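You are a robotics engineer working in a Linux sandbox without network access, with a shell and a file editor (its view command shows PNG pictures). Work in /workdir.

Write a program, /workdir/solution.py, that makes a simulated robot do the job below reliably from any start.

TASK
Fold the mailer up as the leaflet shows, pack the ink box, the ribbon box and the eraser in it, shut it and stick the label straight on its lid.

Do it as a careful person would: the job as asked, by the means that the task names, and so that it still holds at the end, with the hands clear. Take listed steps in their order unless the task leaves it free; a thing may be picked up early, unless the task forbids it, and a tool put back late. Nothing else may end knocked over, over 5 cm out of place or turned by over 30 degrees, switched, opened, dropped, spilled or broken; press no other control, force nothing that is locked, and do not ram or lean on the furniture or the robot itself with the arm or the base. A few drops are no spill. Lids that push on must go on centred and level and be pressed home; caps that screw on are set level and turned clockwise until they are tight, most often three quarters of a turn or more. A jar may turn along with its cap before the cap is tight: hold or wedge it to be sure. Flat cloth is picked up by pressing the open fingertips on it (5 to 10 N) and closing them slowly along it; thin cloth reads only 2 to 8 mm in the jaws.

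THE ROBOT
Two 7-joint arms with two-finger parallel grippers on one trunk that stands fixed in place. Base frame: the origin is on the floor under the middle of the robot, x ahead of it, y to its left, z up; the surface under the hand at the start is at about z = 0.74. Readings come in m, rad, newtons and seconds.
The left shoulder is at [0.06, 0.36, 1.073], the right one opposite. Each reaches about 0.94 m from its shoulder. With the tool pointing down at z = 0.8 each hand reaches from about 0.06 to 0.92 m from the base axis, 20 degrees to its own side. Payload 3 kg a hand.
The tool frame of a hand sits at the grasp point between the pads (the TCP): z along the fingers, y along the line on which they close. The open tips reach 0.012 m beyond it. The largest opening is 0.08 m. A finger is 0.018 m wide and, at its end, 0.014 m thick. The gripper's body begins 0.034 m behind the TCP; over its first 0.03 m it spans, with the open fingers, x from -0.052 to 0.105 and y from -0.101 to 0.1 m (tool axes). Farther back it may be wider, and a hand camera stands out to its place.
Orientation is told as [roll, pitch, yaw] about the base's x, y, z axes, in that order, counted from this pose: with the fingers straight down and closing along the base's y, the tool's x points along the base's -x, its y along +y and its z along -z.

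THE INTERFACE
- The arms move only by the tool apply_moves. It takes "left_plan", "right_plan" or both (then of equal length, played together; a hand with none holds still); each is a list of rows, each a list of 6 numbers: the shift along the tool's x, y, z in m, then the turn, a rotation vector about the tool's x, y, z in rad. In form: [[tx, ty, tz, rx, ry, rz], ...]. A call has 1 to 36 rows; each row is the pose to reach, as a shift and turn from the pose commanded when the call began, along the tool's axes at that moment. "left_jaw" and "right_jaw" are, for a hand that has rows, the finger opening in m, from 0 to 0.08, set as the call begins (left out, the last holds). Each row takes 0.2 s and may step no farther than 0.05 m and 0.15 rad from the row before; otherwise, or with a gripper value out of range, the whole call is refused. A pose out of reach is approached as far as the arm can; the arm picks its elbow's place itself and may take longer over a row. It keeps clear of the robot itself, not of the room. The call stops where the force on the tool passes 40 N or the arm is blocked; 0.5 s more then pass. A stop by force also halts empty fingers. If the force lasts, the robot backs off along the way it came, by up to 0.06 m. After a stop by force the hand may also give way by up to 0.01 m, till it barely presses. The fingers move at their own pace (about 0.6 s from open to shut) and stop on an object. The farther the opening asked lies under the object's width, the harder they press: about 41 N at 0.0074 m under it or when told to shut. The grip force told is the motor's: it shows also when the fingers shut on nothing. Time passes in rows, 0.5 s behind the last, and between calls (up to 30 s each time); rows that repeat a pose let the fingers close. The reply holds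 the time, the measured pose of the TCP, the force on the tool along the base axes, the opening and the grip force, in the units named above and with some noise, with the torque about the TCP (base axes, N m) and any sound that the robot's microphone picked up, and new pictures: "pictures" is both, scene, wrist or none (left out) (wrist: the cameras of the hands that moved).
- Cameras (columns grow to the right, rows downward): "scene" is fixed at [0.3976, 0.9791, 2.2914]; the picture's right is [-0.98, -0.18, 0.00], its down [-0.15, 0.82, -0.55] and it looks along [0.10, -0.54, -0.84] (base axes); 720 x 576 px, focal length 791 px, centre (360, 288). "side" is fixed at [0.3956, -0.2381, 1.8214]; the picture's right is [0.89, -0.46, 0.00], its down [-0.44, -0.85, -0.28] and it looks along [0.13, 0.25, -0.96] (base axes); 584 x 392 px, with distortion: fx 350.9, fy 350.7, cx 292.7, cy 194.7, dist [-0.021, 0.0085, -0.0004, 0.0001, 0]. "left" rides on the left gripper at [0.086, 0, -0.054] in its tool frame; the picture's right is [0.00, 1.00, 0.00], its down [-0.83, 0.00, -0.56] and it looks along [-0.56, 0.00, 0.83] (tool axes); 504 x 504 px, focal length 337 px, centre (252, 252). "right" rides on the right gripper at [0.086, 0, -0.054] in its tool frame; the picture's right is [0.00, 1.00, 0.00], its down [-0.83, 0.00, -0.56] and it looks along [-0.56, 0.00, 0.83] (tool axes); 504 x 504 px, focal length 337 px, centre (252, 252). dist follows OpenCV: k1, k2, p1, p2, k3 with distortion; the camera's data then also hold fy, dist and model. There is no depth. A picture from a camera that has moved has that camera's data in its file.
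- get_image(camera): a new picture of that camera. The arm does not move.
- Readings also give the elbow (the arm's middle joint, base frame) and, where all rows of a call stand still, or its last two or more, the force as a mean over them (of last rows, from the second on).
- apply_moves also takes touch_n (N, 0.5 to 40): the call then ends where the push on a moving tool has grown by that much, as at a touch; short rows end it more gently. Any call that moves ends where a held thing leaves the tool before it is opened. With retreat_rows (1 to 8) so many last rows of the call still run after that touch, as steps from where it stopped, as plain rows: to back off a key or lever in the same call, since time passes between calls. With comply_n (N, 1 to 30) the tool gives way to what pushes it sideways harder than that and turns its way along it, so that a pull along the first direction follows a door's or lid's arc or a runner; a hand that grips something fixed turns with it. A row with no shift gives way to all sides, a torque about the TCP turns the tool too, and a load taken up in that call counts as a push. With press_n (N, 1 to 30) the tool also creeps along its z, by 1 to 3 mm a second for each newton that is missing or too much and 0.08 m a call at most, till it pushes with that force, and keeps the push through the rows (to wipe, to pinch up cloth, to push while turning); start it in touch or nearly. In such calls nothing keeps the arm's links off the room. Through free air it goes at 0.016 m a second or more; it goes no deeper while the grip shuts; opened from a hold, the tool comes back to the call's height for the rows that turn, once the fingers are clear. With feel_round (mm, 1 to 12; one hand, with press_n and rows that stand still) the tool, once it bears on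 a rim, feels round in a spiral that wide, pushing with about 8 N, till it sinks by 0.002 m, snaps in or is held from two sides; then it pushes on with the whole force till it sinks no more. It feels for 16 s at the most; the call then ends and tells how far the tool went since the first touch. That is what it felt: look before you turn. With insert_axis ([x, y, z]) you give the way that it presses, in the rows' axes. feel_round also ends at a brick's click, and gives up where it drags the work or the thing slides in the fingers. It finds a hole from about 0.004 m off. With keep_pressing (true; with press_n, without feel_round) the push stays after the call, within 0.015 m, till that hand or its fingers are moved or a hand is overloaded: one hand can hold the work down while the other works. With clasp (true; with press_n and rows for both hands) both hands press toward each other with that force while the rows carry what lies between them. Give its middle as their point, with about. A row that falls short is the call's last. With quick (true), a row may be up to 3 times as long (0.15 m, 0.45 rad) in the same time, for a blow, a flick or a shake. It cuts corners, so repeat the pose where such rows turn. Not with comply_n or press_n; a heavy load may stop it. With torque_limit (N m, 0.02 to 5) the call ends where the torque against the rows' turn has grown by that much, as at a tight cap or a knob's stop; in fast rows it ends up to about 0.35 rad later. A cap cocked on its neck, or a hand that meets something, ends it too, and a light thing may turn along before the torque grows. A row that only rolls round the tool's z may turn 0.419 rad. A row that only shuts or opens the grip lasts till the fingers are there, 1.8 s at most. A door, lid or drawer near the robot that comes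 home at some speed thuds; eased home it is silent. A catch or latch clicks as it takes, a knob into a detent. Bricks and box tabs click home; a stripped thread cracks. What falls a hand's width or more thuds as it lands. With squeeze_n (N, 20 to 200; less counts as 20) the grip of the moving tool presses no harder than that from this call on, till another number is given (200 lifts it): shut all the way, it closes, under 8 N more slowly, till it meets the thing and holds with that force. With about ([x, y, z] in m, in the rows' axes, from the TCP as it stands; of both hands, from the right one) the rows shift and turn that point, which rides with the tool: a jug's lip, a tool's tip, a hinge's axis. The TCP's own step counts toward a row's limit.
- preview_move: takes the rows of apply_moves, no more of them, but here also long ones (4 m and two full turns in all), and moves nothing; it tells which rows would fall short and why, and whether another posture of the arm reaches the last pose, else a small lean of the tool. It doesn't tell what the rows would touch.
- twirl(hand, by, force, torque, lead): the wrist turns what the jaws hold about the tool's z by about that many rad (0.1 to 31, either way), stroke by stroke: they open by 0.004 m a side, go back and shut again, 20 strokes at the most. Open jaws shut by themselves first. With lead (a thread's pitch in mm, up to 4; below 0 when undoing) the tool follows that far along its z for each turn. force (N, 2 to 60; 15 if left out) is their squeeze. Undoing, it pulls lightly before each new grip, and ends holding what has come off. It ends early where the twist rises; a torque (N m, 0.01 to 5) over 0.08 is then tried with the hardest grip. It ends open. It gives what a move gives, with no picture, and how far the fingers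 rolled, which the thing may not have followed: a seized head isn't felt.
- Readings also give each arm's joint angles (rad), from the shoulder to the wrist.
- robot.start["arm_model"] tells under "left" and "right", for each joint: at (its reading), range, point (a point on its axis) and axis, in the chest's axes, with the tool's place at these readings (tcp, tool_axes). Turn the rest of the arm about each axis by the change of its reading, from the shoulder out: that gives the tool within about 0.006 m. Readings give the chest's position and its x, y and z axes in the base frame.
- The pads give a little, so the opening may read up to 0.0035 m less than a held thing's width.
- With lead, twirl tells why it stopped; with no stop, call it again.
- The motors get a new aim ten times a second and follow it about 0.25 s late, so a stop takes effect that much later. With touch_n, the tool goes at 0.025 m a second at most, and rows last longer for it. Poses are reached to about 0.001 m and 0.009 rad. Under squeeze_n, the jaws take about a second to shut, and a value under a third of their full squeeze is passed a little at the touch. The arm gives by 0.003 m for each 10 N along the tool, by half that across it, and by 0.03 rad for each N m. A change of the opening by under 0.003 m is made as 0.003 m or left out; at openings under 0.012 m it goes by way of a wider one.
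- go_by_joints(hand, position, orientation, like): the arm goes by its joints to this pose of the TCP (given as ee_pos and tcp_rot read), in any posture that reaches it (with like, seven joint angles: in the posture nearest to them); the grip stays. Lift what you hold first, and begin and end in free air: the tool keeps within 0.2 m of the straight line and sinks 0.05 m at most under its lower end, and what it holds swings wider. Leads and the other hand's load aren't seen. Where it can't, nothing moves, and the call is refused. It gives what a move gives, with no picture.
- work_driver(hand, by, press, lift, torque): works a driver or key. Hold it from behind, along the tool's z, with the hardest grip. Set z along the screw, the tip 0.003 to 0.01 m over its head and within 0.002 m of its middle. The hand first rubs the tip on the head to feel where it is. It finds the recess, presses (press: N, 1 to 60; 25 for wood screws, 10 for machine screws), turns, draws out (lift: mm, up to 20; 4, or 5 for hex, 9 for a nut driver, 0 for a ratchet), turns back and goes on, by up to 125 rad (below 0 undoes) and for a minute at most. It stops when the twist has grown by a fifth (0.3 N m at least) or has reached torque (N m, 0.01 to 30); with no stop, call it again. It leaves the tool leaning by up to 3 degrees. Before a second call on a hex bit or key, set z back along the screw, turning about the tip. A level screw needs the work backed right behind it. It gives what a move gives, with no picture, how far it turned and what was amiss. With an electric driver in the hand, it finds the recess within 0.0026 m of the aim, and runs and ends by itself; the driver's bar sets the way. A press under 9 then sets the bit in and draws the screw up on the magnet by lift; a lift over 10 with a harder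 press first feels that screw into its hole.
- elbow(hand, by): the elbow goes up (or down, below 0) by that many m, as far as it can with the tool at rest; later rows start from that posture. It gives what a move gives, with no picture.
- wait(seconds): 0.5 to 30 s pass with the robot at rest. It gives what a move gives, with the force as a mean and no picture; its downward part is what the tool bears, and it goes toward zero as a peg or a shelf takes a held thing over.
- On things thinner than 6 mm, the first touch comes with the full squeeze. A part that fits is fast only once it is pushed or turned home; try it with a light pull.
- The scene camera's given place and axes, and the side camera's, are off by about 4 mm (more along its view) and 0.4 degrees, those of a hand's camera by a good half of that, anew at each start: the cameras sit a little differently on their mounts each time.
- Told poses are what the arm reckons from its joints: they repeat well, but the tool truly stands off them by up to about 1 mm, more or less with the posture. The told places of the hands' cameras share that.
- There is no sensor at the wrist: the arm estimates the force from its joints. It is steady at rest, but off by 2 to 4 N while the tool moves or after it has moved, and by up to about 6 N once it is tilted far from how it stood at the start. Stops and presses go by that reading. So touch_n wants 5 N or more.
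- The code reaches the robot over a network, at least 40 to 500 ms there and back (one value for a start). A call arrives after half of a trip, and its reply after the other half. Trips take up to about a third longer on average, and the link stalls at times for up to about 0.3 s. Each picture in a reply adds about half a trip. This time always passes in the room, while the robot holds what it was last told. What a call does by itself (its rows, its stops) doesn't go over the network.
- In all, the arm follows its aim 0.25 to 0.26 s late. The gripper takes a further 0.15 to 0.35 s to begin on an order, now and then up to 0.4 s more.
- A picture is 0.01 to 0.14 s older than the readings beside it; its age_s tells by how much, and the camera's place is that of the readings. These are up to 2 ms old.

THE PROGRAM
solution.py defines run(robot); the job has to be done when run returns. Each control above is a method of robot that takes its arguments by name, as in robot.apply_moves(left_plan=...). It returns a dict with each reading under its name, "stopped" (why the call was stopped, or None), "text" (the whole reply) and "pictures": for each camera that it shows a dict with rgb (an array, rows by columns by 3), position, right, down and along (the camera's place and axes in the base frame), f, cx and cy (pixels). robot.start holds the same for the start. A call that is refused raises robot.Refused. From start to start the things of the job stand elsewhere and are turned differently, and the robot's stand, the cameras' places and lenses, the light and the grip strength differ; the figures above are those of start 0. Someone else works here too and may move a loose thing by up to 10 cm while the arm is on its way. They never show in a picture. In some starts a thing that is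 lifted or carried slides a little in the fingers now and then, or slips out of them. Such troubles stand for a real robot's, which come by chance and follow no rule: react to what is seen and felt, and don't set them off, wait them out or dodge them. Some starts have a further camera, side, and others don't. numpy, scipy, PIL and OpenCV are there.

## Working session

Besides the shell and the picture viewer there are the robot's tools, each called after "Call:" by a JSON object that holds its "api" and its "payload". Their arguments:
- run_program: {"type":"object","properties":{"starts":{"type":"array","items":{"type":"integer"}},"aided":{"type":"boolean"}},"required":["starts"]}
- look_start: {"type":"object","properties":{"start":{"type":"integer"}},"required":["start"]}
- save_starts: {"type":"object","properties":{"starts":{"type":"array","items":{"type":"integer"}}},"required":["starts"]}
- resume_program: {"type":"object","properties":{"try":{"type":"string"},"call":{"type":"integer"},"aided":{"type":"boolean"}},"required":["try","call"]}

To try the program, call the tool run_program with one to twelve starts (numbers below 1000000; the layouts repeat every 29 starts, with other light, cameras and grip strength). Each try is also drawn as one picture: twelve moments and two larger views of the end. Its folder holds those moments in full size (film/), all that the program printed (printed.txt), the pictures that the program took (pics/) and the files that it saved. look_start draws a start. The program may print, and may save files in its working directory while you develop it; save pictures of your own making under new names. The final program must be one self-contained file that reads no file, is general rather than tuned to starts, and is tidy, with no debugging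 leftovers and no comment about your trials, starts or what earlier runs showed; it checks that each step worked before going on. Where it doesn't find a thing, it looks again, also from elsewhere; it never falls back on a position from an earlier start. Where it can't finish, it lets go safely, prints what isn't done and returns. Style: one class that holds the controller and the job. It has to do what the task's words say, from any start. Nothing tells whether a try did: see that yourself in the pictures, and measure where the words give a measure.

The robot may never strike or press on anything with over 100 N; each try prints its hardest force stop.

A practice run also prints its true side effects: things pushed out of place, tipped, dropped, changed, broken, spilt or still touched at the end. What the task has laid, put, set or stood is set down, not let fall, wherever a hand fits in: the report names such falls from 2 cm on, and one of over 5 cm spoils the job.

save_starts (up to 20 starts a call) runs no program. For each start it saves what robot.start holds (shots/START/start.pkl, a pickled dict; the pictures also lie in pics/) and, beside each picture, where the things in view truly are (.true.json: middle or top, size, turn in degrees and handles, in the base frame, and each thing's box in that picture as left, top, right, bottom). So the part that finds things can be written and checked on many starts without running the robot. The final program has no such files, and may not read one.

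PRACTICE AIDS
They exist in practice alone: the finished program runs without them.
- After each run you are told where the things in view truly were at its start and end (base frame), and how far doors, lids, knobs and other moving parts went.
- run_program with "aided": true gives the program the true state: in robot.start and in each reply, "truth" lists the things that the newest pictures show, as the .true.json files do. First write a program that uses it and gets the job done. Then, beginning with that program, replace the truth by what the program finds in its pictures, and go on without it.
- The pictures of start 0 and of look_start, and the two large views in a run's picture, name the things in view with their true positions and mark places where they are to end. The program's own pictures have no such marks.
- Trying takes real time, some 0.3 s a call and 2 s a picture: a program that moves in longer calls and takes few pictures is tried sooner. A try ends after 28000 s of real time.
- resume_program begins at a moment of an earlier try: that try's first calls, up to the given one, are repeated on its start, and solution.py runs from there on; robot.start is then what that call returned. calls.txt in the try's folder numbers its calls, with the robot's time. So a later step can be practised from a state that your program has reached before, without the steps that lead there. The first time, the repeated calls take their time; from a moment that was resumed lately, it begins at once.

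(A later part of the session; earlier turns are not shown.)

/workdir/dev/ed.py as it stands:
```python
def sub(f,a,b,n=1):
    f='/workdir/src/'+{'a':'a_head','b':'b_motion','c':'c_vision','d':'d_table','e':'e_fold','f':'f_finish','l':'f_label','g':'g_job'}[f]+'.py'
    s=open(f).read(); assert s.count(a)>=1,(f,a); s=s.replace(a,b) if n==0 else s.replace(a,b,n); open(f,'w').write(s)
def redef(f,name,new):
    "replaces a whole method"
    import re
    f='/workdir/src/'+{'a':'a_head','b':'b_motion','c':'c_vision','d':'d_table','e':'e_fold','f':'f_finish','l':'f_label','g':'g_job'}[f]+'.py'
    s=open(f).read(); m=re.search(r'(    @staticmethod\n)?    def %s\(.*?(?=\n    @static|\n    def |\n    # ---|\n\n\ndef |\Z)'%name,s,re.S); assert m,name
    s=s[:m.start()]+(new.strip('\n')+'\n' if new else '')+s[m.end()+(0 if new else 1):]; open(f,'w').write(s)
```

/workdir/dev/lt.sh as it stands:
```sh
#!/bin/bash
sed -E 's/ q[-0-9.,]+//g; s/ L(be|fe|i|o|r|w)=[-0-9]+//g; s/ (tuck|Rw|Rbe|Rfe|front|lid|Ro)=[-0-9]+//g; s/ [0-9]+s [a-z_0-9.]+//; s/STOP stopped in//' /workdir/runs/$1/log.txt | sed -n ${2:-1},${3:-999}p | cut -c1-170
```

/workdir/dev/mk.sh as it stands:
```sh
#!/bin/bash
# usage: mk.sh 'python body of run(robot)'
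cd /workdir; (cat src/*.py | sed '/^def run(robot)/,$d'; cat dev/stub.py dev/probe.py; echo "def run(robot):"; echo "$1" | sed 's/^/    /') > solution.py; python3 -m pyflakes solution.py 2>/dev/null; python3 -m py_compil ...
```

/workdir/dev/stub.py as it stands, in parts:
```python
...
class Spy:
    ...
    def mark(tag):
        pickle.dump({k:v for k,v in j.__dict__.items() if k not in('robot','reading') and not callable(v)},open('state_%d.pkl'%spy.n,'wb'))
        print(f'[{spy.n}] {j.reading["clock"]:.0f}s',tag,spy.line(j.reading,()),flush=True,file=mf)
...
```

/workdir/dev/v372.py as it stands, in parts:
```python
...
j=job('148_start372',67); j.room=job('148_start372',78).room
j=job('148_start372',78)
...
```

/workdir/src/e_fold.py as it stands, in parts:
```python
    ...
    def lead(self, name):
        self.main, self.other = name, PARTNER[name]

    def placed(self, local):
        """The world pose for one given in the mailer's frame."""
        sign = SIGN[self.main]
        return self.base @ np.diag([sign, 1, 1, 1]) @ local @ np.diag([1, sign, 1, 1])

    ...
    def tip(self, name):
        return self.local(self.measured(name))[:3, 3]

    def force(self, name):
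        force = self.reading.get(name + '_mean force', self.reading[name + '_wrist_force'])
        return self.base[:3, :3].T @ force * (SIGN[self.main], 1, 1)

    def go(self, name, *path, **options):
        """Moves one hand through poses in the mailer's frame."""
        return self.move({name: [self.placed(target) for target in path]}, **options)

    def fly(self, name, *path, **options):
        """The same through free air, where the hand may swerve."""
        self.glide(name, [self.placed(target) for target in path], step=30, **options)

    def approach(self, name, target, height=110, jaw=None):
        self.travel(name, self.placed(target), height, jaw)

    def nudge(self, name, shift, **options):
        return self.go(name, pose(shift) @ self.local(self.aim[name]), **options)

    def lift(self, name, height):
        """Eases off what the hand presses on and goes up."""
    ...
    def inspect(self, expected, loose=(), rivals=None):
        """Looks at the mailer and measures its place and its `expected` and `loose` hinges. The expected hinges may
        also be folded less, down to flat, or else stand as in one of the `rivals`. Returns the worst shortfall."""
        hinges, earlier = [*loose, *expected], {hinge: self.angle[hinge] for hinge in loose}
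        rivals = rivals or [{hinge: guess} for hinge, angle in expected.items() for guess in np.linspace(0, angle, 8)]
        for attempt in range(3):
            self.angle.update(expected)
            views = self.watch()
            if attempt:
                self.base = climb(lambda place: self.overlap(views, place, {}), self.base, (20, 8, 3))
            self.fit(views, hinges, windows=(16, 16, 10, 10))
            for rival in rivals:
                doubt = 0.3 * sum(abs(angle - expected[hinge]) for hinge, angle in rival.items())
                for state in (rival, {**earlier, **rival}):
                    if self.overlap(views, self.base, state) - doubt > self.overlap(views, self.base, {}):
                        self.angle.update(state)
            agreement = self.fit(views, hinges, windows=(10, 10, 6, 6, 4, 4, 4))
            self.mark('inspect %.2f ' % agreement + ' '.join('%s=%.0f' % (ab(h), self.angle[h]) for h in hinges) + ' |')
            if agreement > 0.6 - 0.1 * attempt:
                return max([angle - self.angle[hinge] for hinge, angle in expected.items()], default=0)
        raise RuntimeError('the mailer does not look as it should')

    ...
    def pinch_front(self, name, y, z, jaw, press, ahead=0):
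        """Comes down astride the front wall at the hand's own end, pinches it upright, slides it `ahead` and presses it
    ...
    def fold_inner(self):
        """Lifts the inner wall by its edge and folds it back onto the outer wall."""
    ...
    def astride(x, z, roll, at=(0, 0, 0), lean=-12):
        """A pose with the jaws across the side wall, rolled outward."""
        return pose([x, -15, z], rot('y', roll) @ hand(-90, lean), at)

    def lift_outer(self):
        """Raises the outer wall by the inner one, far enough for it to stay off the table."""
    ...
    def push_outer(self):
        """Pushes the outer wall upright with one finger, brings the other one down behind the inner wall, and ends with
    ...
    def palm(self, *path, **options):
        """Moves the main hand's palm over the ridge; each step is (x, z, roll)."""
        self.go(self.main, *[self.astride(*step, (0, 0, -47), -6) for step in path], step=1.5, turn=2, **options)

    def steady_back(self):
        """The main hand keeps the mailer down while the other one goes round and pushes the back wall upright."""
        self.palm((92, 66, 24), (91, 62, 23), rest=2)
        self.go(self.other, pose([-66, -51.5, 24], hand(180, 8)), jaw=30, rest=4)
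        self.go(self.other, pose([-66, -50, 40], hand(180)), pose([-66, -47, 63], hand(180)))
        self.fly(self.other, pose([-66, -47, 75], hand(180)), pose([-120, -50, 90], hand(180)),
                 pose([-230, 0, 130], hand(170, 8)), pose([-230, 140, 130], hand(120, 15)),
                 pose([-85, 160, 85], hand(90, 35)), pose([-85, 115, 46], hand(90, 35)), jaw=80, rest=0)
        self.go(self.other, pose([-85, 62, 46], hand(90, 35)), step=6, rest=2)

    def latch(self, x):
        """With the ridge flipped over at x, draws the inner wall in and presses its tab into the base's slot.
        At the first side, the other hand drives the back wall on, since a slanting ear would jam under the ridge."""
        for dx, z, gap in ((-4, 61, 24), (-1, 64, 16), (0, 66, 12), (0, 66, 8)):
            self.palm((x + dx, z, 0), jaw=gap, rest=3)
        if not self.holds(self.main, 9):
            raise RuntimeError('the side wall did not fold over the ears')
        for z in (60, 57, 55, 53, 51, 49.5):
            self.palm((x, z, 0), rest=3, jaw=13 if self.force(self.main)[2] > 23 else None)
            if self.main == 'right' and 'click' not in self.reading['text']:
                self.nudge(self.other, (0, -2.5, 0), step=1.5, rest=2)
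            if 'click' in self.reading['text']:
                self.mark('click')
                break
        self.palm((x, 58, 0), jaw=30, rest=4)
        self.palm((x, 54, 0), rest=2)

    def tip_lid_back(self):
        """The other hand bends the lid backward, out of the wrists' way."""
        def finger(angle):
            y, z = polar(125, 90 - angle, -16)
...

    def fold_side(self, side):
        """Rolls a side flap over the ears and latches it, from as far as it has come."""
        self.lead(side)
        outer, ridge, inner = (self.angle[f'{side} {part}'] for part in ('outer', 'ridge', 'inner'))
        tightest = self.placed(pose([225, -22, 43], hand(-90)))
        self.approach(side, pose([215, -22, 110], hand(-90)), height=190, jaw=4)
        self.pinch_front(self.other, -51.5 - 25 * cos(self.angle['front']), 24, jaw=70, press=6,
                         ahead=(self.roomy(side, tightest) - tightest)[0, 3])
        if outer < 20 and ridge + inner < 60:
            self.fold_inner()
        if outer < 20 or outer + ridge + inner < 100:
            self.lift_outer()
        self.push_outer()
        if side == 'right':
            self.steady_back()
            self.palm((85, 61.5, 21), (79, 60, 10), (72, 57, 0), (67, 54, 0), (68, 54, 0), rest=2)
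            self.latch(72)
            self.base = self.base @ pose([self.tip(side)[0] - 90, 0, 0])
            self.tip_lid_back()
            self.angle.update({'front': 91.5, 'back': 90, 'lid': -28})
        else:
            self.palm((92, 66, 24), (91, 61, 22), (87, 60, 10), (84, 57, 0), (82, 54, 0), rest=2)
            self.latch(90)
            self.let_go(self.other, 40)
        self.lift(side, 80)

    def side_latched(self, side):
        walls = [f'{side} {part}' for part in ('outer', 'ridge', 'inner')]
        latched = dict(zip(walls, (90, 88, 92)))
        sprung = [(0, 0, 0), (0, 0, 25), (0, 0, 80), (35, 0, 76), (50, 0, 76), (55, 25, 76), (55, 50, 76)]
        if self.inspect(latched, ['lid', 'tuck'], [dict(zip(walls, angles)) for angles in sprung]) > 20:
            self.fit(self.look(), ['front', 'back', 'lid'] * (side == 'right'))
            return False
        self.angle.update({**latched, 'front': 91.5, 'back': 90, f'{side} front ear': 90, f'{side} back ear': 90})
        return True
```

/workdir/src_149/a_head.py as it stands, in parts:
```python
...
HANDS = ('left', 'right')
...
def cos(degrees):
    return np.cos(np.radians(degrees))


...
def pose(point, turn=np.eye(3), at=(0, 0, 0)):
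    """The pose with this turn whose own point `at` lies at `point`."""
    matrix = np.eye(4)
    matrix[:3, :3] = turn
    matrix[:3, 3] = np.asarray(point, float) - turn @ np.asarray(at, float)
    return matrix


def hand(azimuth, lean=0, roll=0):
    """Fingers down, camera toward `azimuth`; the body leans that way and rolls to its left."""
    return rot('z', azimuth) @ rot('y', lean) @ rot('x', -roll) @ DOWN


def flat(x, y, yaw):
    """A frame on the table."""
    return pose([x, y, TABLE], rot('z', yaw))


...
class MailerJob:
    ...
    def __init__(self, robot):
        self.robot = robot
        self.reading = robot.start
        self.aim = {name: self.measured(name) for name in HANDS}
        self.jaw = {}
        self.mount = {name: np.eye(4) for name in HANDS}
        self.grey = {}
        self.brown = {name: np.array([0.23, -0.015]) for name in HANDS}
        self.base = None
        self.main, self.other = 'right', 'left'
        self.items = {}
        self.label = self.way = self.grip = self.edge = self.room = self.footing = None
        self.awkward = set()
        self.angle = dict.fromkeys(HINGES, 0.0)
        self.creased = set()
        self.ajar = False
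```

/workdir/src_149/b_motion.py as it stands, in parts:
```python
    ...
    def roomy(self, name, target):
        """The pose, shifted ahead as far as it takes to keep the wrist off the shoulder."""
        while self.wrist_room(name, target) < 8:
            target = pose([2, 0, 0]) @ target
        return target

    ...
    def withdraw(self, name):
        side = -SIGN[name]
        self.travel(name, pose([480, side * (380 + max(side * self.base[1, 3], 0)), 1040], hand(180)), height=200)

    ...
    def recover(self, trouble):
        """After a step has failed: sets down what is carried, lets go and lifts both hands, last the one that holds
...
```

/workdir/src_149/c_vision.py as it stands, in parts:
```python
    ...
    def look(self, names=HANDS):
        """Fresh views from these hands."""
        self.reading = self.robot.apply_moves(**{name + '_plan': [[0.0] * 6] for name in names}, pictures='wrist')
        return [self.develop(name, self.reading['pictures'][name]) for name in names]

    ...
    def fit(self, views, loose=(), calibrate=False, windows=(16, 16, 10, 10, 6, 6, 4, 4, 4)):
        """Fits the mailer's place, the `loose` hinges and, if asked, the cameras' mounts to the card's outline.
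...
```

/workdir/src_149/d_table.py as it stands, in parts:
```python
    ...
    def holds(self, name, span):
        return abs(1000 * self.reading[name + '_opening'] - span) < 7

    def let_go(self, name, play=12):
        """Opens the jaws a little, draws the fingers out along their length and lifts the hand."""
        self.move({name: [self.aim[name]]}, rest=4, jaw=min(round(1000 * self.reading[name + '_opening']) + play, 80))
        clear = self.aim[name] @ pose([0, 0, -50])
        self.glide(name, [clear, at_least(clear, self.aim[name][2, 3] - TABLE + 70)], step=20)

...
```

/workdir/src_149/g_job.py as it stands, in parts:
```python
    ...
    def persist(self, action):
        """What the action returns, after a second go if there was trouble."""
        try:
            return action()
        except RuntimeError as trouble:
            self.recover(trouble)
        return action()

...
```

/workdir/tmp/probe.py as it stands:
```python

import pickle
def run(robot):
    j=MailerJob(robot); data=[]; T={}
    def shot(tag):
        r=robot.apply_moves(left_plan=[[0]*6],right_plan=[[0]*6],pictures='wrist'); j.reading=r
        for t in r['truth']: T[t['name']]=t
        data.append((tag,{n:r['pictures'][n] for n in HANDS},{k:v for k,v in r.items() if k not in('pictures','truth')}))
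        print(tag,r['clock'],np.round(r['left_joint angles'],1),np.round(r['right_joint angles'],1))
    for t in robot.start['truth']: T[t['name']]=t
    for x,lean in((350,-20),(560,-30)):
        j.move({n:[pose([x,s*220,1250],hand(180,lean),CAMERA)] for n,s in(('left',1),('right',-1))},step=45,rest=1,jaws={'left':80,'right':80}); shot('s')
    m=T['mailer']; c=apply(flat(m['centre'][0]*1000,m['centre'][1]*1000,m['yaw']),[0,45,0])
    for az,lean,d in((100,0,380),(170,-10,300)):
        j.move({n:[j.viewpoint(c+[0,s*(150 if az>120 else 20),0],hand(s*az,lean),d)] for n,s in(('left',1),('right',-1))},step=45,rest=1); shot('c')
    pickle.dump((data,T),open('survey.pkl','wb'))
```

```bash
cd /workdir; dev/lt.sh 153_start384 9
```

```text
[9] L(-85.3,59.8,47.5) F(-2,4,-1) o79.8g0 R(71.3,-19.8,17.6) F(3,-8,20) o9.8g19 M(-20,-6,2 y4 t0) back=82 Ri=112 Rr=68
[10] L(-85.3,58.2,47.7) F(-2,6,-1) o79.5g0 R(71.3,-19.7,17.4) F(2,-7,19) o9.8g18 M(-20,-6,2 y4 t0) back=84 Ri=111 Rr=69
[11] L(-85.2,57.9,47.7) F(-2,5,-0) o79.5g0 R(71.2,-19.6,17.2) F(2,-7,24) o9.8g19 M(-20,-6,2 y4 t0) back=84 Ri=110 Rr=70
[12] L(-85.4,55.8,47.8) F(-1,6,1) o79.8g0 R(71.2,-19.5,17.0) F(2,-6,23) o10.1g18 M(-20,-6,1 y4 t0) back=87 Ri=107 Rr=73
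[13] L(-85.3,54.5,47.5) F(-2,3,1) o79.5g0 R(70.6,-18.3,14.5) F(2,-5,21) o13.2g1 M(-20,-7,1 y5 t0) back=88 Ri=88 Rr=92 | heard: click
[14] L(-85.3,54.4,47.3) F(-2,2,1) o79.5g0 R(70.7,-18.6,14.8) F(0,-1,10) o30.2g0 M(-20,-7,1 y5 t0) back=88 Ri=88 Rr=91
[15] L(-85.3,54.2,47.3) F(-2,2,1) o79.5g0 R(70.7,-18.1,14.5) F(1,-4,20) o30.2g0 M(-20,-7,1 y5 t0) back=88 Ri=88 Rr=91
```

```bash
cd /workdir/dev; cat > e1.py <<'E'
from ed import *
redef('e','steady_back','''
    def prop_back(self, *way):
        """The other hand goes round by this way and pushes the back wall upright."""
        self.fly(self.other, *way, pose([-230, 140, 130], hand(120, 15)), pose([-85, 160, 85], hand(90, 35)),
                 pose([-85, 115, 46], hand(90, 35)), jaw=80, rest=0)
        self.go(self.other, pose([-85, 62, 46], hand(90, 35)), step=6, rest=2)

    def steady_back(self):
        """The main hand keeps the mailer down while the other one leaves the front wall for the back wall."""
        self.palm((92, 66, 24), (91, 62, 23), rest=2)
        self.go(self.other, pose([-66, -51.5, 24], hand(180, 8)), jaw=30, rest=4)
        self.go(self.other, pose([-66, -50, 40], hand(180)), pose([-66, -47, 63], hand(180)))
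        self.prop_back(pose([-66, -47, 75], hand(180)), pose([-120, -50, 90], hand(180)),
                       pose([-230, 0, 130], hand(170, 8)))
''')
redef('e','latch','''
    def latch(self, x):
        """With the ridge flipped over at x, draws the inner wall in and presses its tab into the base's slot; the jaws
        ease off if it binds. At the first side the other hand drives the back wall on, as a slanting ear would jam."""
        for dx, z, gap in ((-4, 61, 24), (-1, 64, 16), (0, 66, 12), (0, 66, 8)):
            self.palm((x + dx, z, 0), jaw=gap, rest=3)
        if not self.holds(self.main, 9):
            raise RuntimeError('the side wall did not fold over the ears')
        for z in (60, 57, 55, 53, 51, 49.5):
            self.palm((x, z, 0), rest=3, jaw=13 if self.force(self.main)[2] > 23 else None)
            if self.main == 'right' and 'click' not in self.reading['text']:
                self.nudge(self.other, (0, -2.5, 0), step=1.5, rest=2)
            if 'click' in self.reading['text']:
                self.mark('click')
                break
            if self.force(self.main)[2] > 28 and self.jaw[self.main] == 13:
                break
        self.palm((x, 58, 0), jaw=30, rest=4)
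        self.palm((x, 54, 0), rest=2)
''')
redef('e','fold_side','''
    def roll_over(self, outer, ridge, inner):
        """Rolls the main hand's side flap over the ears, from the angles that it has come to. Returns the ridge's x."""
        side, tightest = self.main, self.placed(pose([225, -22, 43], hand(-90)))
        self.approach(side, pose([215, -22, 110], hand(-90)), height=190, jaw=4)
        self.pinch_front(self.other, -51.5 - 25 * cos(self.angle['front']), 24, jaw=70, press=6,
                         ahead=(self.roomy(side, tightest) - tightest)[0, 3])
        if outer < 20 and ridge + inner < 60:
            self.fold_inner()
        if outer < 20 or outer + ridge + inner < 100:
            self.lift_outer()
        self.push_outer()
        if side == 'left':
            self.palm((92, 66, 24), (91, 61, 22), (87, 60, 10), (84, 57, 0), (82, 54, 0), rest=2)
            return 90
        self.steady_back()
        self.palm((85, 61.5, 21), (79, 60, 10), (72, 57, 0), (67, 54, 0), (68, 54, 0), rest=2)
        return 72

    def regain_ridge(self):
        """Puts the palm back on a ridge that is rolled over but was not pressed home. Returns the ridge's x."""
        if self.main == 'right':
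            self.approach(self.other, pose([-230, 140, 130], hand(120, 15)), height=190)
        else:
            self.withdraw(self.other)
        self.approach(self.main, self.astride(90, 130, 0, (0, 0, -47), -6), height=230, jaw=46)
        self.go(self.main, self.astride(90, 70, 0, (0, 0, -47), -6), step=10, touch_n=8)
        self.palm((90, 57, 0), rest=2)
        if self.main == 'right':
            self.prop_back()
        return 90

    def fold_side(self, side):
        """Rolls a side flap over the ears and latches it, from as far as it has come."""
        self.lead(side)
        outer, ridge, inner = (self.angle[f'{side} {part}'] for part in ('outer', 'ridge', 'inner'))
        rolled = outer > 80 and ridge > 55
        self.latch(self.regain_ridge() if rolled else self.roll_over(outer, ridge, inner))
        if side == 'right':
            self.base = self.base @ pose([self.tip(side)[0] - 90, 0, 0])
            self.tip_lid_back()
            self.angle['lid'] = -28
        elif not rolled:
            self.let_go(self.other, 40)
        self.pressed.add(side)
        self.lift(side, 80)
''')
redef('e','side_latched','''
    def side_latched(self, side):
        walls = [f'{side} {part}' for part in ('outer', 'ridge', 'inner')]
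        latched, before = dict(zip(walls, (90, 88, 92))), {hinge: self.angle[hinge] for hinge in ('front', 'back')}
        sprung = [(0, 0, 0), (0, 0, 25), (0, 0, 80), (35, 0, 76), (50, 0, 76), (55, 25, 76), (55, 50, 76)]
        self.angle.update(front=91.5, back=90)
        if self.inspect(latched, ['lid', 'tuck'], [{**before, **dict(zip(walls, angles))} for angles in sprung]) > 20:
            self.fit(self.look(), ['front', 'back', 'lid'] * (side == 'right'))
            self.pressed.discard(side)
            return False
        self.angle.update({**latched, 'front': 91.5, 'back': 90, f'{side} front ear': 90, f'{side} back ear': 90})
        return side in self.pressed
''')
sub('c',"abs(angle - expected[hinge]) for hinge, angle in rival.items())","abs(angle - expected.get(hinge, angle)) for hinge, angle in rival.items())")
sub('a',"        self.creased = set()\n","        self.pressed, self.creased = set(), set()\n")
E
python3 e1.py; cd ..; awk 'length>120' src/*.py; grep -n "def approach" -A8 src/*.py | cut -d- -f3-; grep -n "def watch" -A14 src/*.py | cut -d- -f3-; grep -n "def withdraw" -A6 src/*.py | cut -d- -f3-
cat >> dev/stub.py <<'E'
def at335(j):
    j.lead('right'); j.base=flat(384.4,23.9,-88.25)
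    j.angle.update({'front':85,'back':60,'lid':22,**{f'{s} {e} ear':77 for s in HANDS for e in('front','back')}}); j.jaw={}
    j.recover('test')
    if j.persist(lambda: j.side_latched('right')): print('taken as latched')
    j.mark('seen')
E
dev/mk.sh 'dev(robot,[at335,"roll_sides()"])'
```

```text
                self.mark('%s at %s %.0f' % (item, (np.linalg.inv(self.base) @ found)[:2, 3].round(), heading(np.linalg.inv(self.base) @ found)))
src/e_fold.py:31:    def approach(self, name, target, height=110, jaw=None):
        self.travel(name, self.placed(target), height, jaw)

    def nudge(self, name, shift, **options):
        return self.go(name, pose(shift) @ self.local(self.aim[name]), **options)

    def lift(self, name, height):
        """Eases off what the hand presses on and goes up."""
        above = self.roomy(name, raised(self.measured(name), height))
src/e_fold.py:82:    def watch(self):
        """Views of the mailer from both sides."""
        for name in self.in_turn(self.base[1, 3]):
            self.travel(name, self.base @ self.viewpoint((40 * SIGN[name], 40, 30), hand(90 - 90 * SIGN[name]), 340),
                        height=190, jaw=80)
        return self.look()

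    def inspect(self, expected, loose=(), rivals=None):
        """Looks at the mailer and measures its place and its `expected` and `loose` hinges. The expected hinges may
        also be folded less, down to flat, or else stand as in one of the `rivals`. Returns the worst shortfall."""
        hinges, earlier = [*loose, *expected], {hinge: self.angle[hinge] for hinge in loose}
        rivals = rivals or [{hinge: guess} for hinge, angle in expected.items() for guess in np.linspace(0, angle, 8)]
        for attempt in range(3):
            self.angle.update(expected)
            views = self.watch()
src/b_motion.py:137:    def withdraw(self, name):
        side = -SIGN[name]
        self.travel(name, pose([480, side * (380 + max(side * self.base[1, 3], 0)), 1040], hand(180)), height=200)

    def straighten(self, name, goal=None):
        """Brings the elbow up and a little outward, away from the other arm. The hand stays or ends at `goal`."""
        target, joints = self.aim[name] if goal is None else goal, np.array(self.reading[name + '_joint angles'])Traceback (most recent call last):
  File "/workdir/dev/e1.py", line 97, in <module>
    sub('c',"abs(angle - expected[hinge]) for hinge, angle in rival.items())","abs(angle - expected.get(hinge, angle)) for hinge, angle in rival.items())")
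    ~~~^^^^^^^^^^^^^^^^^^^^^^^^^^^^^^^^^^^^^^^^^^^^^^^^^^^^^^^^^^^^^^^^^^^^^^^^^^^^^^^^^^^^^^^^^^^^^^^^^^^^^^^^^^^^^^^^^^^^^^^^^^^^^^^^^^^^^^^^^^^^^^^^^^^^
  File "/workdir/dev/ed.py", line 3, in sub
    s=open(f).read(); assert s.count(a)>=1,(f,a); s=s.replace(a,b) if n==0 else s.replace(a,b,n); open(f,'w').write(s)
                             ^^^^^^^^^^^^^
AssertionError: ('/workdir/src/c_vision.py', 'abs(angle - expected[hinge]) for hinge, angle in rival.items())')
```

Call:
{"api": "resume_program", "payload": {"try": "149_start384", "call": 335, "aided": true}}

```text
start 384: the program crashed; ended at 803 s after 10 calls; force stops 1, the hardest at 41 N; side effects: none; picture: runs/154_start384/film.png
truly, at the start (base frame, m): mailer middle [0.363, 0.064, 0.741], turned -100.0 degrees; ink box middle [0.329, 0.321, 0.749], turned 30.0 degrees; mailer inside top [0.366, 0.064, 0.743], turned -100.0 degrees; ribbon box middle [0.566, 0.289, 0.748], turned -138.0 degrees; eraser middle [0.325, -0.27, 0.748], turned 105.0 degrees; label middle [0.449, -0.319, 0.799], turned -118.0 degrees; mailer left inner wall middle [0.395, 0.246, 0.741], turned to -0.0 degrees (shut 90.0, open 0.0); mailer left wall top middle [0.389, 0.216, 0.741], turned to -0.0 degrees (shut 90.0, open 0.0); mailer left back ear middle [0.46, 0.161, 0.741], turned to 0.0 degrees (shut 90.0, open 0.0); mailer left outer wall middle [0.384, 0.185, 0.741], turned to -0.0 degrees (shut 90.0, open 0.0); leaflet middle [0.835, -0.104, 0.873], turned -77.0 degrees; mailer left lid wing middle [0.537, 0.138, 0.741], turned to 0.0 degrees (shut 90.0, open 0.0); label feeder middle [0.482, -0.337, 0.775], turned -118.0 degrees; mailer left front ear middle [0.305, 0.189, 0.741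], turned to -0.0 degrees (shut 90.0, open 0.0); mailer right lid wing middle [0.501, -0.064, 0.741], turned to 0.0 degrees (shut 90.0, open 0.0); mailer back wall middle [0.441, 0.05, 0.741], turned to -0.0 degrees (shut 90.0, open 0.0)
truly, at the end (base frame, m): mailer middle [0.365, 0.035, 0.741], turned -84.0 degrees; ink box middle [0.43, 0.37, 0.749], turned 30.0 degrees; mailer inside top [0.369, 0.036, 0.743], turned -84.0 degrees; ribbon box middle [0.566, 0.289, 0.748], turned -138.0 degrees; eraser middle [0.4, -0.491, 0.748], turned 105.0 degrees; label middle [0.449, -0.319, 0.799], turned -118.0 degrees; mailer tuck flap middle [0.435, 0.042, 0.918], turned to -1.0 degrees (shut 90.0, open 0.0); mailer left lid wing middle [0.424, 0.144, 0.844], turned to 6.9 degrees (shut 90.0, open 0.0); mailer right lid wing middle [0.447, -0.06, 0.844], turned to -0.6 degrees (shut 90.0, open 0.0); mailer lid middle [0.437, 0.042, 0.844], turned to 25.6 degrees (shut 90.0, open 0.0); mailer right inner wall middle [0.375, -0.066, 0.801], turned to 70.4 degrees (shut 90.0, open 0.0); mailer right wall top middle [0.377, -0.093, 0.79], turned to 41.5 degrees (shut 90.0, open 0.0); mailer left back ear middle [0.398, 0.134, 0.775], turned to 77.2 degrees (shut 90.0, open 0.0); mailer right back ear middle [0.416, -0.055, 0.775], turned to 78.6 degrees (shut 90.0, open 0.0); mailer right outer wall middle [0.376, -0.075, 0.764], turned to 51.6 degrees (shut 90.0, open 0.0); mailer right front ear middle [0.344, -0.059, 0.77], turned to 84.4 degrees (shut 90.0, open 0.0)
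truly, parts that move: mailer left inner wall turns from 90 (shut) to 0 (open) degrees: -0 at the start, -0 to -0 on the way, -0 at the end; mailer left wall top turns from 90 (shut) to 0 (open) degrees: -0 at the start, -0 to 0.5 on the way, 0.5 at the end; mailer left back ear turns from 90 (shut) to 0 (open) degrees: 0 at the start, 0 to 77.4 on the way, 77.2 at the end; mailer left outer wall turns from 90 (shut) to 0 (open) degrees: -0 at the start, -0 to 0.6 on the way, 0.4 at the end; mailer left lid wing turns from 90 (shut) to 0 (open) degrees: 0 at the start, 0 to 6.9 on the way, 6.9 at the end; mailer left front ear turns from 90 (shut) to 0 (open) degrees: -0 at the start, -0 to 76 on the way, 76 at the end; mailer right lid wing turns from 90 (shut) to 0 (open) degrees: 0 at the start, -1 to 0 on the way, -0.6 at the end; mailer back wall turns from 90 (shut) to 0 (open) degrees: -0 at the start, -0 to 86 on the way, 66.5 at the end
trouble: test
Traceback (most recent call last):
  File "solution.py", line 2015, in run
    dev(robot,[at335,"roll_sides()"])
    ~~~^^^^^^^^^^^^^^^^^^^^^^^^^^^^^^
  File "solution.py", line 1897, in dev
    try: (st(j) if callable(st) else eval('j.'+st))
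          ~~^^^
  File "solution.py", line 1919, in at335
    if j.persist(lambda: j.side_latched('right')): print('taken as latched')
       ~~~~~~~~~^^^^^^^^^^^^^^^^^^^^^^^^^^^^^^^^^
  File "solution.py", line 1749, in persist
    return action()
  File "solution.py", line 1919, in <lambda>
    if j.persist(lambda: j.side_latched('right')): print('taken as latched')
                         ~~~~~~~~~~~~~~^^^^^^^^^
  File "solution.py", line 1342, in side_latched
    if self.inspect(latched, ['lid', 'tuck'], [{**before, **dict(zip(walls, angles))} for angles in sprung]) > 20:
       ~~~~~~~~~~~~^^^^^^^^^^^^^^^^^^^^^^^^^^^^^^^^^^^^^^^^^^^^^^^^^^^^^^^^^^^^^^^^^^^^^^^^^^^^^^^^^^^^^^^^^
  File "solution.py", line 1023, in inspect
    doubt = 0.3 * sum(abs(angle - expected[hinge]) for hinge, angle in rival.items())
                  ~~~^^^^^^^^^^^^^^^^^^^^^^^^^^^^^^^^^^^^^^^^^^^^^^^^^^^^^^^^^^^^^^^^
  File "solution.py", line 1023, in <genexpr>
    doubt = 0.3 * sum(abs(angle - expected[hinge]) for hinge, angle in rival.items())
                                  ~~~~~~~~^^^^^^^
KeyError: 'front'
```

```bash
cd /workdir; cut -c1-200 runs/154_start384/marks.txt; dev/lt.sh 154_start384 14 50 | cut -c1-120
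```

```text
(no output)
```

```bash
cd /workdir/dev; cat > e1.py <<'E'
from ed import *
sub('e',"abs(angle - expected[hinge]) for hinge, angle in rival.items())","abs(angle - expected.get(hinge, angle)) for hinge, angle in rival.items())")
sub('a',"        self.creased = set()\n","        self.pressed, self.creased = set(), set()\n")
E
python3 e1.py; cd ..; dev/mk.sh 'dev(robot,[at335,"roll_sides()"])'
```

```text
(no output)
```

Call:
{"api": "resume_program", "payload": {"try": "149_start384", "call": 336, "aided": true}}

```text
start 384: the program ran to its end; ended at 831 s after 26 calls; force stops 2, the hardest at 42 N; side effects: none; picture: runs/155_start384/film.png
truly, at the start (base frame, m): mailer middle [0.363, 0.064, 0.741], turned -100.0 degrees; ink box middle [0.329, 0.321, 0.749], turned 30.0 degrees; mailer inside top [0.366, 0.064, 0.743], turned -100.0 degrees; ribbon box middle [0.566, 0.289, 0.748], turned -138.0 degrees; eraser middle [0.325, -0.27, 0.748], turned 105.0 degrees; label middle [0.449, -0.319, 0.799], turned -118.0 degrees; mailer left inner wall middle [0.395, 0.246, 0.741], turned to -0.0 degrees (shut 90.0, open 0.0); mailer left wall top middle [0.389, 0.216, 0.741], turned to -0.0 degrees (shut 90.0, open 0.0); mailer left back ear middle [0.46, 0.161, 0.741], turned to 0.0 degrees (shut 90.0, open 0.0); mailer left outer wall middle [0.384, 0.185, 0.741], turned to -0.0 degrees (shut 90.0, open 0.0); leaflet middle [0.835, -0.104, 0.873], turned -77.0 degrees; mailer left lid wing middle [0.537, 0.138, 0.741], turned to 0.0 degrees (shut 90.0, open 0.0); label feeder middle [0.482, -0.337, 0.775], turned -118.0 degrees; mailer left front ear middle [0.305, 0.189, 0.741], turned to -0.0 degrees (shut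 90.0, open 0.0); mailer right lid wing middle [0.501, -0.064, 0.741], turned to 0.0 degrees (shut 90.0, open 0.0); mailer back wall middle [0.441, 0.05, 0.741], turned to -0.0 degrees (shut 90.0, open 0.0)
truly, at the end (base frame, m): mailer middle [0.393, 0.039, 0.741], turned -81.0 degrees; ink box middle [0.43, 0.37, 0.749], turned 30.0 degrees; mailer inside top [0.397, 0.04, 0.743], turned -81.0 degrees; ribbon box middle [0.566, 0.289, 0.748], turned -138.0 degrees; eraser middle [0.4, -0.491, 0.748], turned 105.0 degrees; label middle [0.449, -0.319, 0.799], turned -118.0 degrees; mailer right lid wing middle [0.456, -0.055, 0.847], turned to -0.6 degrees (shut 90.0, open 0.0); mailer left lid wing middle [0.423, 0.148, 0.846], turned to 6.9 degrees (shut 90.0, open 0.0); mailer tuck flap middle [0.423, 0.044, 0.919], turned to -1.1 degrees (shut 90.0, open 0.0); mailer lid middle [0.441, 0.047, 0.846], turned to 22.5 degrees (shut 90.0, open 0.0); mailer right wall top middle [0.407, -0.05, 0.8], turned to 72.1 degrees (shut 90.0, open 0.0); mailer left back ear middle [0.412, 0.138, 0.772], turned to 77.2 degrees (shut 90.0, open 0.0); mailer right inner wall middle [0.406, -0.046, 0.773], turned to 106.8 degrees (shut 90.0, open 0.0); mailer right outer wall middle [0.407, -0.053, 0.77], turned to 89.7 degrees (shut 90.0, open 0.0); mailer left front ear middle [0.349, 0.129, 0.769], turned to 76.0 degrees (shut 90.0, open 0.0); mailer right front ear middle [0.377, -0.054, 0.769], turned to 89.5 degrees (shut 90.0, open 0.0)
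truly, parts that move: mailer left inner wall turns from 90 (shut) to 0 (open) degrees: -0 at the start, -0 to -0 on the way, -0 at the end; mailer left wall top turns from 90 (shut) to 0 (open) degrees: -0 at the start, -0.4 to -0 on the way, -0.4 at the end; mailer left back ear turns from 90 (shut) to 0 (open) degrees: 0 at the start, 0 to 77.3 on the way, 77.2 at the end; mailer left outer wall turns from 90 (shut) to 0 (open) degrees: -0 at the start, -0 to 0.4 on the way, 0.3 at the end; mailer left lid wing turns from 90 (shut) to 0 (open) degrees: 0 at the start, 0 to 6.9 on the way, 6.9 at the end; mailer left front ear turns from 90 (shut) to 0 (open) degrees: -0 at the start, -0 to 76 on the way, 76 at the end; mailer right lid wing turns from 90 (shut) to 0 (open) degrees: 0 at the start, -0.6 to 0 on the way, -0.6 at the end; mailer back wall turns from 90 (shut) to 0 (open) degrees: -0 at the start, -0 to 81.9 on the way, 81.5 at the end
trouble: test
trouble: the mailer does not look as it should
FAILED <function at335 at 0x7fbf18008900> the mailer does not look as it should
```

```bash
cd /workdir; cut -c1-220 runs/155_start384/marks.txt; dev/lt.sh 155_start384 14 46 | cut -c1-100
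```

```text
[10] 807s inspect 0.31 lid=19 tuck=-15 Ro=78 Rr=85 Ri=92 |  M(2,-6,1 y-2 t0) Lbe=77 Lfe=76 Lw=7 lid=22 Rbe=90 Ri=107 Ro=90 Rr=72 tuck=-1
[14] 812s inspect 0.35 lid=11 tuck=7 Ro=91 Rr=88 Ri=92 |  M(2,-8,1 y-2 t0) Lbe=77 Lfe=76 Lw=7 lid=22 Rfe=90 Ri=107 Ro=90 Rr=72 tuck=-1
[17] 817s inspect 0.35 lid=11 tuck=6 Ro=91 Rr=84 Ri=92 |  M(2,-8,1 y-2 t0) Lbe=77 Lfe=76 Lw=7 lid=22 Rfe=90 Ri=107 Ro=90 Rr=72 tuck=-1
[20] 821s inspect 0.34 lid=11 tuck=5 Ro=91 Rr=88 Ri=92 |  M(2,-8,1 y-2 t0) Lbe=77 Lfe=76 Lw=7 lid=22 Rfe=90 Ri=107 Ro=90 Rr=72 tuck=-1
[23] 826s inspect 0.34 lid=11 tuck=6 Ro=91 Rr=88 Ri=92 |  M(2,-8,1 y-2 t0) Lbe=77 Lfe=76 Lw=7 lid=22 Rfe=90 Ri=107 Ro=90 Rr=72 tuck=-1
[26] 830s inspect 0.34 lid=11 tuck=7 Ro=91 Rr=88 Ri=92 |  M(2,-7,1 y-2 t0) Lbe=77 Lfe=76 Lw=7 lid=22 Rfe=90 Ri=107 Ro=90 Rr=72 tuck=-1
[26] 830s fail  M(2,-7,1 y-2 t0) Lbe=77 Lfe=76 Lw=7 lid=22 Rfe=90 Ri=107 Ro=90 Rr=72 tuck=-1
[13] R(144.6,39.8,245.9) F(1,-2,0) o80.1g0 M(2,-6,1 y-2 t0) Ri=107 Rr=72
[14] L(-144.2,39.5,246.7) F(-0,1,-1) o79.8g0 R(144.6,39.8,245.9) F(1,-2,0) o80.1g0 M(2,-6,1 y-2 t0) 
[15] R(143.8,40.1,246.0) F(0,-1,-0) o80.1g0 M(2,-8,1 y-2 t0) Ri=107 Rr=72
[16] L(-145.0,40.3,246.3) F(-0,0,-1) o79.8g0 M(2,-8,1 y-2 t0) Ri=107 Rr=72
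[17] L(-145.0,40.3,246.3) F(-0,0,-1) o79.8g0 R(143.8,40.1,246.0) F(1,-1,-0) o80.1g0 M(2,-8,1 y-2 t0)
[18] R(144.2,39.9,246.0) F(1,-1,0) o80.1g0 M(2,-8,1 y-2 t0) Ri=107 Rr=72
[19] L(-144.7,39.9,246.4) F(-1,-0,-1) o79.8g0 M(2,-8,1 y-2 t0) Ri=107 Rr=72
[20] L(-144.7,39.8,246.3) F(-1,-0,-1) o79.8g0 R(144.1,39.9,246.0) F(1,-1,1) o80.1g0 M(2,-8,1 y-2 t0)
[21] R(145.4,40.2,247.1) F(1,-1,1) o80.1g0 M(2,-8,1 y-2 t0) Ri=107 Rr=72
[22] L(-144.1,40.1,245.9) F(-1,0,-0) o79.8g0 M(2,-8,1 y-2 t0) Ri=107 Rr=72
[23] L(-144.2,40.1,246.0) F(-1,0,-0) o79.8g0 R(145.4,40.2,247.1) F(1,-1,1) o80.1g0 M(2,-8,1 y-2 t0) 
[24] R(144.2,40.0,246.1) F(1,-1,1) o80.1g0 M(2,-8,1 y-2 t0) Ri=107 Rr=72
[25] L(-144.3,40.3,246.0) F(-2,1,-1) o79.8g0 M(2,-8,1 y-2 t0) Ri=107 Rr=72
[26] L(-144.2,40.4,246.0) F(-2,1,-1) o79.8g0 R(144.2,40.0,246.1) F(1,-1,1) o80.1g0 M(2,-8,1 y-2 t0) 
```

```bash
cd /workdir/dev; cat > e1.py <<'E'
from ed import *
redef('e','side_latched','''
    def side_latched(self, side):
        walls = [f'{side} {part}' for part in ('outer', 'ridge', 'inner')]
        latched, before = dict(zip(walls, (90, 88, 92))), {hinge: self.angle[hinge] for hinge in ('front', 'back')}
        sprung = [(0, 0, 0), (0, 0, 25), (0, 0, 80), (35, 0, 76), (50, 0, 76), (55, 25, 76), (55, 50, 76)]
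        rivals = [{**before, **dict(zip(walls, angles))} for angles in sprung]
        self.angle.update({'front': 91.5, 'back': 90} if self.pressed else {'front': 88, 'back': 83})
        if self.inspect(latched, ['lid', 'tuck'] + ['front', 'back'] * (not self.pressed), rivals) > 20:
            self.fit(self.look(), ['front', 'back', 'lid'] * (side == 'right'))
            self.pressed.discard(side)
        else:
            self.angle.update({**latched, f'{side} front ear': 90, f'{side} back ear': 90})
        return side in self.pressed
''')
E
python3 e1.py; cd ..; dev/mk.sh 'dev(robot,[at335,"roll_sides()"])'
```

```text
(no output)
```

Call:
{"api": "resume_program", "payload": {"try": "149_start384", "call": 336, "aided": true}}

```text
start 384: the program ran to its end; ended at 925 s after 73 calls; force stops 3, the hardest at 42 N; side effects: none; picture: runs/156_start384/film.png
truly, at the start (base frame, m): mailer middle [0.363, 0.064, 0.741], turned -100.0 degrees; ink box middle [0.329, 0.321, 0.749], turned 30.0 degrees; mailer inside top [0.366, 0.064, 0.743], turned -100.0 degrees; ribbon box middle [0.566, 0.289, 0.748], turned -138.0 degrees; eraser middle [0.325, -0.27, 0.748], turned 105.0 degrees; label middle [0.449, -0.319, 0.799], turned -118.0 degrees; mailer left inner wall middle [0.395, 0.246, 0.741], turned to -0.0 degrees (shut 90.0, open 0.0); mailer left wall top middle [0.389, 0.216, 0.741], turned to -0.0 degrees (shut 90.0, open 0.0); mailer left back ear middle [0.46, 0.161, 0.741], turned to 0.0 degrees (shut 90.0, open 0.0); mailer left outer wall middle [0.384, 0.185, 0.741], turned to -0.0 degrees (shut 90.0, open 0.0); leaflet middle [0.835, -0.104, 0.873], turned -77.0 degrees; mailer left lid wing middle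 [0.537, 0.138, 0.741], turned to 0.0 degrees (shut 90.0, open 0.0); label feeder middle [0.482, -0.337, 0.775], turned -118.0 degrees; mailer left front ear middle [0.305, 0.189, 0.741], turned to -0.0 degrees (shut 90.0, open 0.0); mailer right lid wing middle [0.501, -0.064, 0.741], turned to 0.0 degrees (shut 90.0, open 0.0); mailer back wall middle [0.441, 0.05, 0.741], turned to -0.0 degrees (shut 90.0, open 0.0)
truly, at the end (base frame, m): mailer middle [0.377, 0.09, 0.741], turned -85.0 degrees; ink box middle [0.43, 0.37, 0.749], turned 30.0 degrees; mailer inside top [0.381, 0.09, 0.743], turned -85.0 degrees; ribbon box middle [0.566, 0.289, 0.748], turned -138.0 degrees; eraser middle [0.4, -0.491, 0.748], turned 105.0 degrees; label middle [0.449, -0.319, 0.799], turned -118.0 degrees; mailer left lid wing middle [0.476, 0.202, 0.826], turned to -0.5 degrees (shut 90.0, open 0.0); mailer right lid wing middle [0.495, -0.003, 0.826], turned to -1.4 degrees (shut 90.0, open 0.0); mailer tuck flap middle [0.505, 0.102, 0.898], turned to 0.6 degrees (shut 90.0, open 0.0); mailer right inner wall middle [0.39, -0.053, 0.783], turned to 77.1 degrees (shut 90.0, open 0.0); mailer right back ear middle [0.445, -0.003, 0.775], turned to 66.2 degrees (shut 90.0, open 0.0); mailer left back ear middle [0.426, 0.19, 0.775], turned to 75.7 degrees (shut 90.0, open 0.0); mailer lid middle [0.485, 0.1, 0.826], turned to 35.1 degrees (shut 90.0, open 0.0); mailer right front ear middle [0.348, -0.011, 0.773], turned to 71.6 degrees (shut 90.0, open 0.0); mailer left front ear middle [0.331, 0.181, 0.773], turned to 75.8 degrees (shut 90.0, open 0.0); mailer right wall top middle [0.391, -0.062, 0.756], turned to 23.7 degrees (shut 90.0, open 0.0)
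truly, parts that move: mailer left inner wall turns from 90 (shut) to 0 (open) degrees: -0 at the start, -0 to 0.3 on the way, 0.2 at the end; mailer left wall top turns from 90 (shut) to 0 (open) degrees: -0 at the start, -0.5 to -0 on the way, -0.3 at the end; mailer left back ear turns from 90 (shut) to 0 (open) degrees: 0 at the start, 0 to 77.3 on the way, 75.7 at the end; mailer left outer wall turns from 90 (shut) to 0 (open) degrees: -0 at the start, -0.3 to 0.4 on the way, 0 at the end; mailer left lid wing turns from 90 (shut) to 0 (open) degrees: 0 at the start, -0.5 to 6.9 on the way, -0.5 at the end; mailer left front ear turns from 90 (shut) to 0 (open) degrees: -0 at the start, -0 to 76 on the way, 75.8 at the end; mailer right lid wing turns from 90 (shut) to 0 (open) degrees: 0 at the start, -4.2 to 0.9 on the way, -1.4 at the end; mailer back wall turns from 90 (shut) to 0 (open) degrees: -0 at the start, -0 to 81.9 on the way, 39.2 at the end
trouble: test
trouble: the mailer does not look as it should
FAILED roll_sides() the mailer does not look as it should
```

```bash
cd /workdir; cut -c1-200 runs/156_start384/marks.txt; dev/lt.sh 156_start384 14 42 | cut -c1-100
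```

```text
[10] 806s inspect 0.58 lid=24 tuck=-5 front=91 back=82 Ro=91 Rr=86 Ri=92 |  M(1,0,1 y0 t0) Lbe=77 Lw=7 lid=23 Rbe=90 Rfe=90 Ri=107 Ro=90 Rr=72 tuck=-1
[14] 811s inspect 0.53 lid=23 tuck=-4 front=100 back=82 Ro=93 Rr=87 Ri=84 |  M(-0,0,1 y0 t0) Lbe=77 Lfe=76 Lw=7 lid=23 Rfe=90 Ri=107 Ro=90 Rr=72 tuck=-1
[14] 811s seen  M(-0,0,1 y0 t0) Lbe=77 Lfe=76 Lw=7 lid=23 Rfe=90 Ri=107 Ro=90 Rr=72 tuck=-1
[14] 811s at335  M(-0,0,1 y0 t0) Lbe=77 Lfe=76 Lw=7 lid=23 Rfe=90 Ri=107 Ro=90 Rr=72 tuck=-1
[55] 900s inspect 0.20 lid=-52 tuck=38 Ro=42 Rr=56 Ri=88 |  M(-23,1,1 y-1 t0) back=39 Lbe=76 Lfe=76 lid=35 Rbe=66 Ri=77 Rr=24 Rw=-1
[60] 906s inspect 0.25 lid=-57 tuck=57 Ro=20 Rr=35 Ri=130 |  M(2,5,1 y1 t0) Lbe=76 Lfe=76 lid=35 Rbe=66 Rfe=72 Ri=77 Rr=24 Rw=-1
[64] 912s inspect 0.26 lid=-63 tuck=72 Ro=27 Rr=71 Ri=126 |  M(2,5,1 y1 t0) Lbe=76 Lfe=76 lid=35 Rbe=66 Rfe=72 Ri=77 Rr=24 Rw=-1
[67] 916s inspect 0.39 lid=-60 tuck=70 Ro=1 Rr=6 Ri=88 |  M(3,3,1 y0 t0) Lbe=76 Lfe=76 lid=35 Rbe=66 Rfe=72 Ri=77 Rr=24 Rw=-1
[70] 920s inspect 0.38 lid=-59 tuck=67 Ro=1 Rr=6 Ri=88 |  M(3,3,1 y0 t0) Lbe=76 Lfe=76 lid=35 Rbe=66 Rfe=72 Ri=77 Rr=24 Rw=-1
[73] 925s inspect 0.39 lid=-59 tuck=68 Ro=0 Rr=6 Ri=87 |  M(3,3,1 y0 t0) Lbe=76 Lfe=76 lid=35 Rbe=66 Rfe=72 Ri=77 Rr=24 Rw=-1
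[73] 925s fail  M(3,3,1 y0 t0) Lbe=76 Lfe=76 lid=35 Rbe=66 Rfe=72 Ri=77 Rr=24 Rw=-1
[13] R(145.0,40.0,246.1) F(1,-0,0) o80.1g0 M(1,0,1 y0 t0) Ri=107 Rr=72
[14] L(-144.8,38.9,246.1) F(-1,-1,-0) o79.8g0 R(145.0,40.0,246.0) F(1,-0,0) o80.1g0 M(1,0,1 y0 t0) R
[15] L(-229.4,140.4,190.9) F(0,-1,0) o79.8g0 M(-0,0,1 y0 t0) Ri=107 Rr=72
[16] L(-230.7,140.1,190.5) F(0,0,-1) o79.8g0 M(-0,0,1 y0 t0) Ri=107 Rr=72
[17] L(-229.9,139.7,129.3) F(-1,-0,-1) o79.8g0 M(-0,0,1 y0 t0) Ri=107 Rr=72
[18] R(89.7,-20.3,230.3) F(0,-0,1) o45.9g0 M(-0,0,1 y0 t0) Ri=107 Rr=72
[19] R(88.3,-20.0,85.1) F(2,-2,5) o45.9g0 M(-6,5,2 y0 t1) back=62 Ri=70 Rr=42
[20] R(90.7,-20.0,48.3) F(0,-1,0) o45.9g0 M(-17,26,1 y-9 t0) back=45 Ri=70 Rr=44 MOVED mailer [19. 1
[21] R(90.2,-20.0,17.5) F(0,1,2) o46.2g2 M(-24,9,51 y-1 t32) back=45 Ri=70 Rr=46 MOVED mailer [-18. 
[22] R(88.9,-20.4,12.5) F(-1,1,6) o46.5g0 M(-35,-4,45 y4 t28) back=46 Ri=84 Rr=34 MOVED mailer [-14.
[23] L(-85.1,115.4,46.8) F(-1,2,-2) o79.8g0 M(-36,-4,38 y4 t23) back=47 Ri=86 Rr=33
[24] L(-85.9,63.5,46.7) F(-4,3,-2) o79.2g0 M(-36,-25,39 y12 t24) back=48 Ri=87 Rr=30 MOVED mailer [-
[25] R(86.2,-21.0,14.9) F(1,0,1) o23.8g0 M(-59,-26,32 y9 t19) back=56 Ri=75 Rr=38 MOVED mailer [-5. 
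[26] R(88.5,-20.7,17.6) F(1,0,1) o15.7g0 M(-56,-28,24 y9 t14) back=57 Ri=72 Rr=39
[27] R(89.3,-20.4,19.6) F(1,-0,-0) o12.0g2 M(-57,-28,20 y9 t11) back=58 Ri=69 Rr=39
[28] R(89.2,-20.6,19.7) F(0,-0,0) o9.5g22 M(-59,-17,12 y5 t6) back=67 Ri=70 Rr=39
[29] R(89.7,-20.4,15.5) F(3,-2,6) o9.2g21 M(-60,-17,13 y5 t6) back=68 Ri=78 Rr=33
[30] L(-84.9,60.1,46.4) F(-3,2,-1) o79.5g0 M(-60,-18,12 y5 t6) back=70 Ri=78 Rr=32
[31] R(90.2,-20.2,14.0) F(3,-3,10) o9.2g21 M(-60,-18,13 y5 t7) back=70 Ri=92 Rr=19
[32] L(-85.4,57.7,46.7) F(-3,2,-1) o79.5g0 M(-60,-19,13 y6 t7) back=72 Ri=93 Rr=17
[33] R(90.4,-19.9,12.1) F(4,-1,11) o9.2g20 M(-60,-19,13 y6 t7) back=72 Ri=107 Rr=3
[34] L(-85.1,55.8,46.9) F(-3,4,0) o79.5g0 M(-60,-20,13 y6 t7) back=74 Ri=108 Rr=2
[35] R(90.4,-20.0,11.9) F(4,-2,14) o9.2g21 M(-60,-20,13 y6 t7) back=74 Ri=109
[36] L(-85.5,54.4,47.1) F(-3,4,0) o79.5g0 M(-60,-20,13 y6 t7) back=74 Ri=109
[37] R(90.3,-20.0,11.8) F(5,-4,20) o9.0g21 M(-60,-21,13 y6 t7) back=75 Ri=110
[38] L(-85.5,52.1,47.4) F(-4,5,2) o79.2g0 M(-60,-22,14 y7 t8) back=76 Ri=109 Rr=-1
[39] R(90.2,-19.9,11.8) F(6,-6,26) o9.2g21 M(-60,-22,14 y7 t8) back=76 Ri=110 Rr=-1
[40] L(-85.6,50.6,47.7) F(-4,7,1) o79.2g0 M(-60,-22,14 y7 t8) back=77 Ri=110 Rr=-1
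[41] R(89.8,-20.5,11.7) F(0,-0,1) o30.2g0 M(-54,-34,5 y11 t2) back=72 Ri=98 Rr=18 MOVED mailer [-11.
```

```bash
cd /workdir/dev; cat > e1.py <<'E'
from ed import *
redef('e','regain_ridge','''
    def regain_ridge(self):
        """Puts the palm back on a ridge that is rolled over but was not pressed home, the wrist leaning away from the
        lid till the fingers are astride. Returns the ridge's x."""
        def over(z, lean):
            return self.astride(90, z, 0, (0, 0, -47), lean)

        self.withdraw(self.other)
        self.approach(self.main, over(130, -28), height=230, jaw=30)
        if self.go(self.main, over(80, -28), step=10, touch_n=8):
            raise RuntimeError('the mailer is not where it was seen')
        self.go(self.main, over(76, -28), jaw=12, rest=4)
        self.go(self.main, over(66, -17), over(57, -6), step=2, turn=2, rest=2)
        if self.main == 'right':
            self.approach(self.other, pose([-230, 140, 130], hand(120, 15)), height=190)
            self.prop_back()
        return 90
''')
E
python3 e1.py; cd ..; dev/mk.sh 'dev(robot,[at335,"roll_sides()"])'
```

```text
(no output)
```

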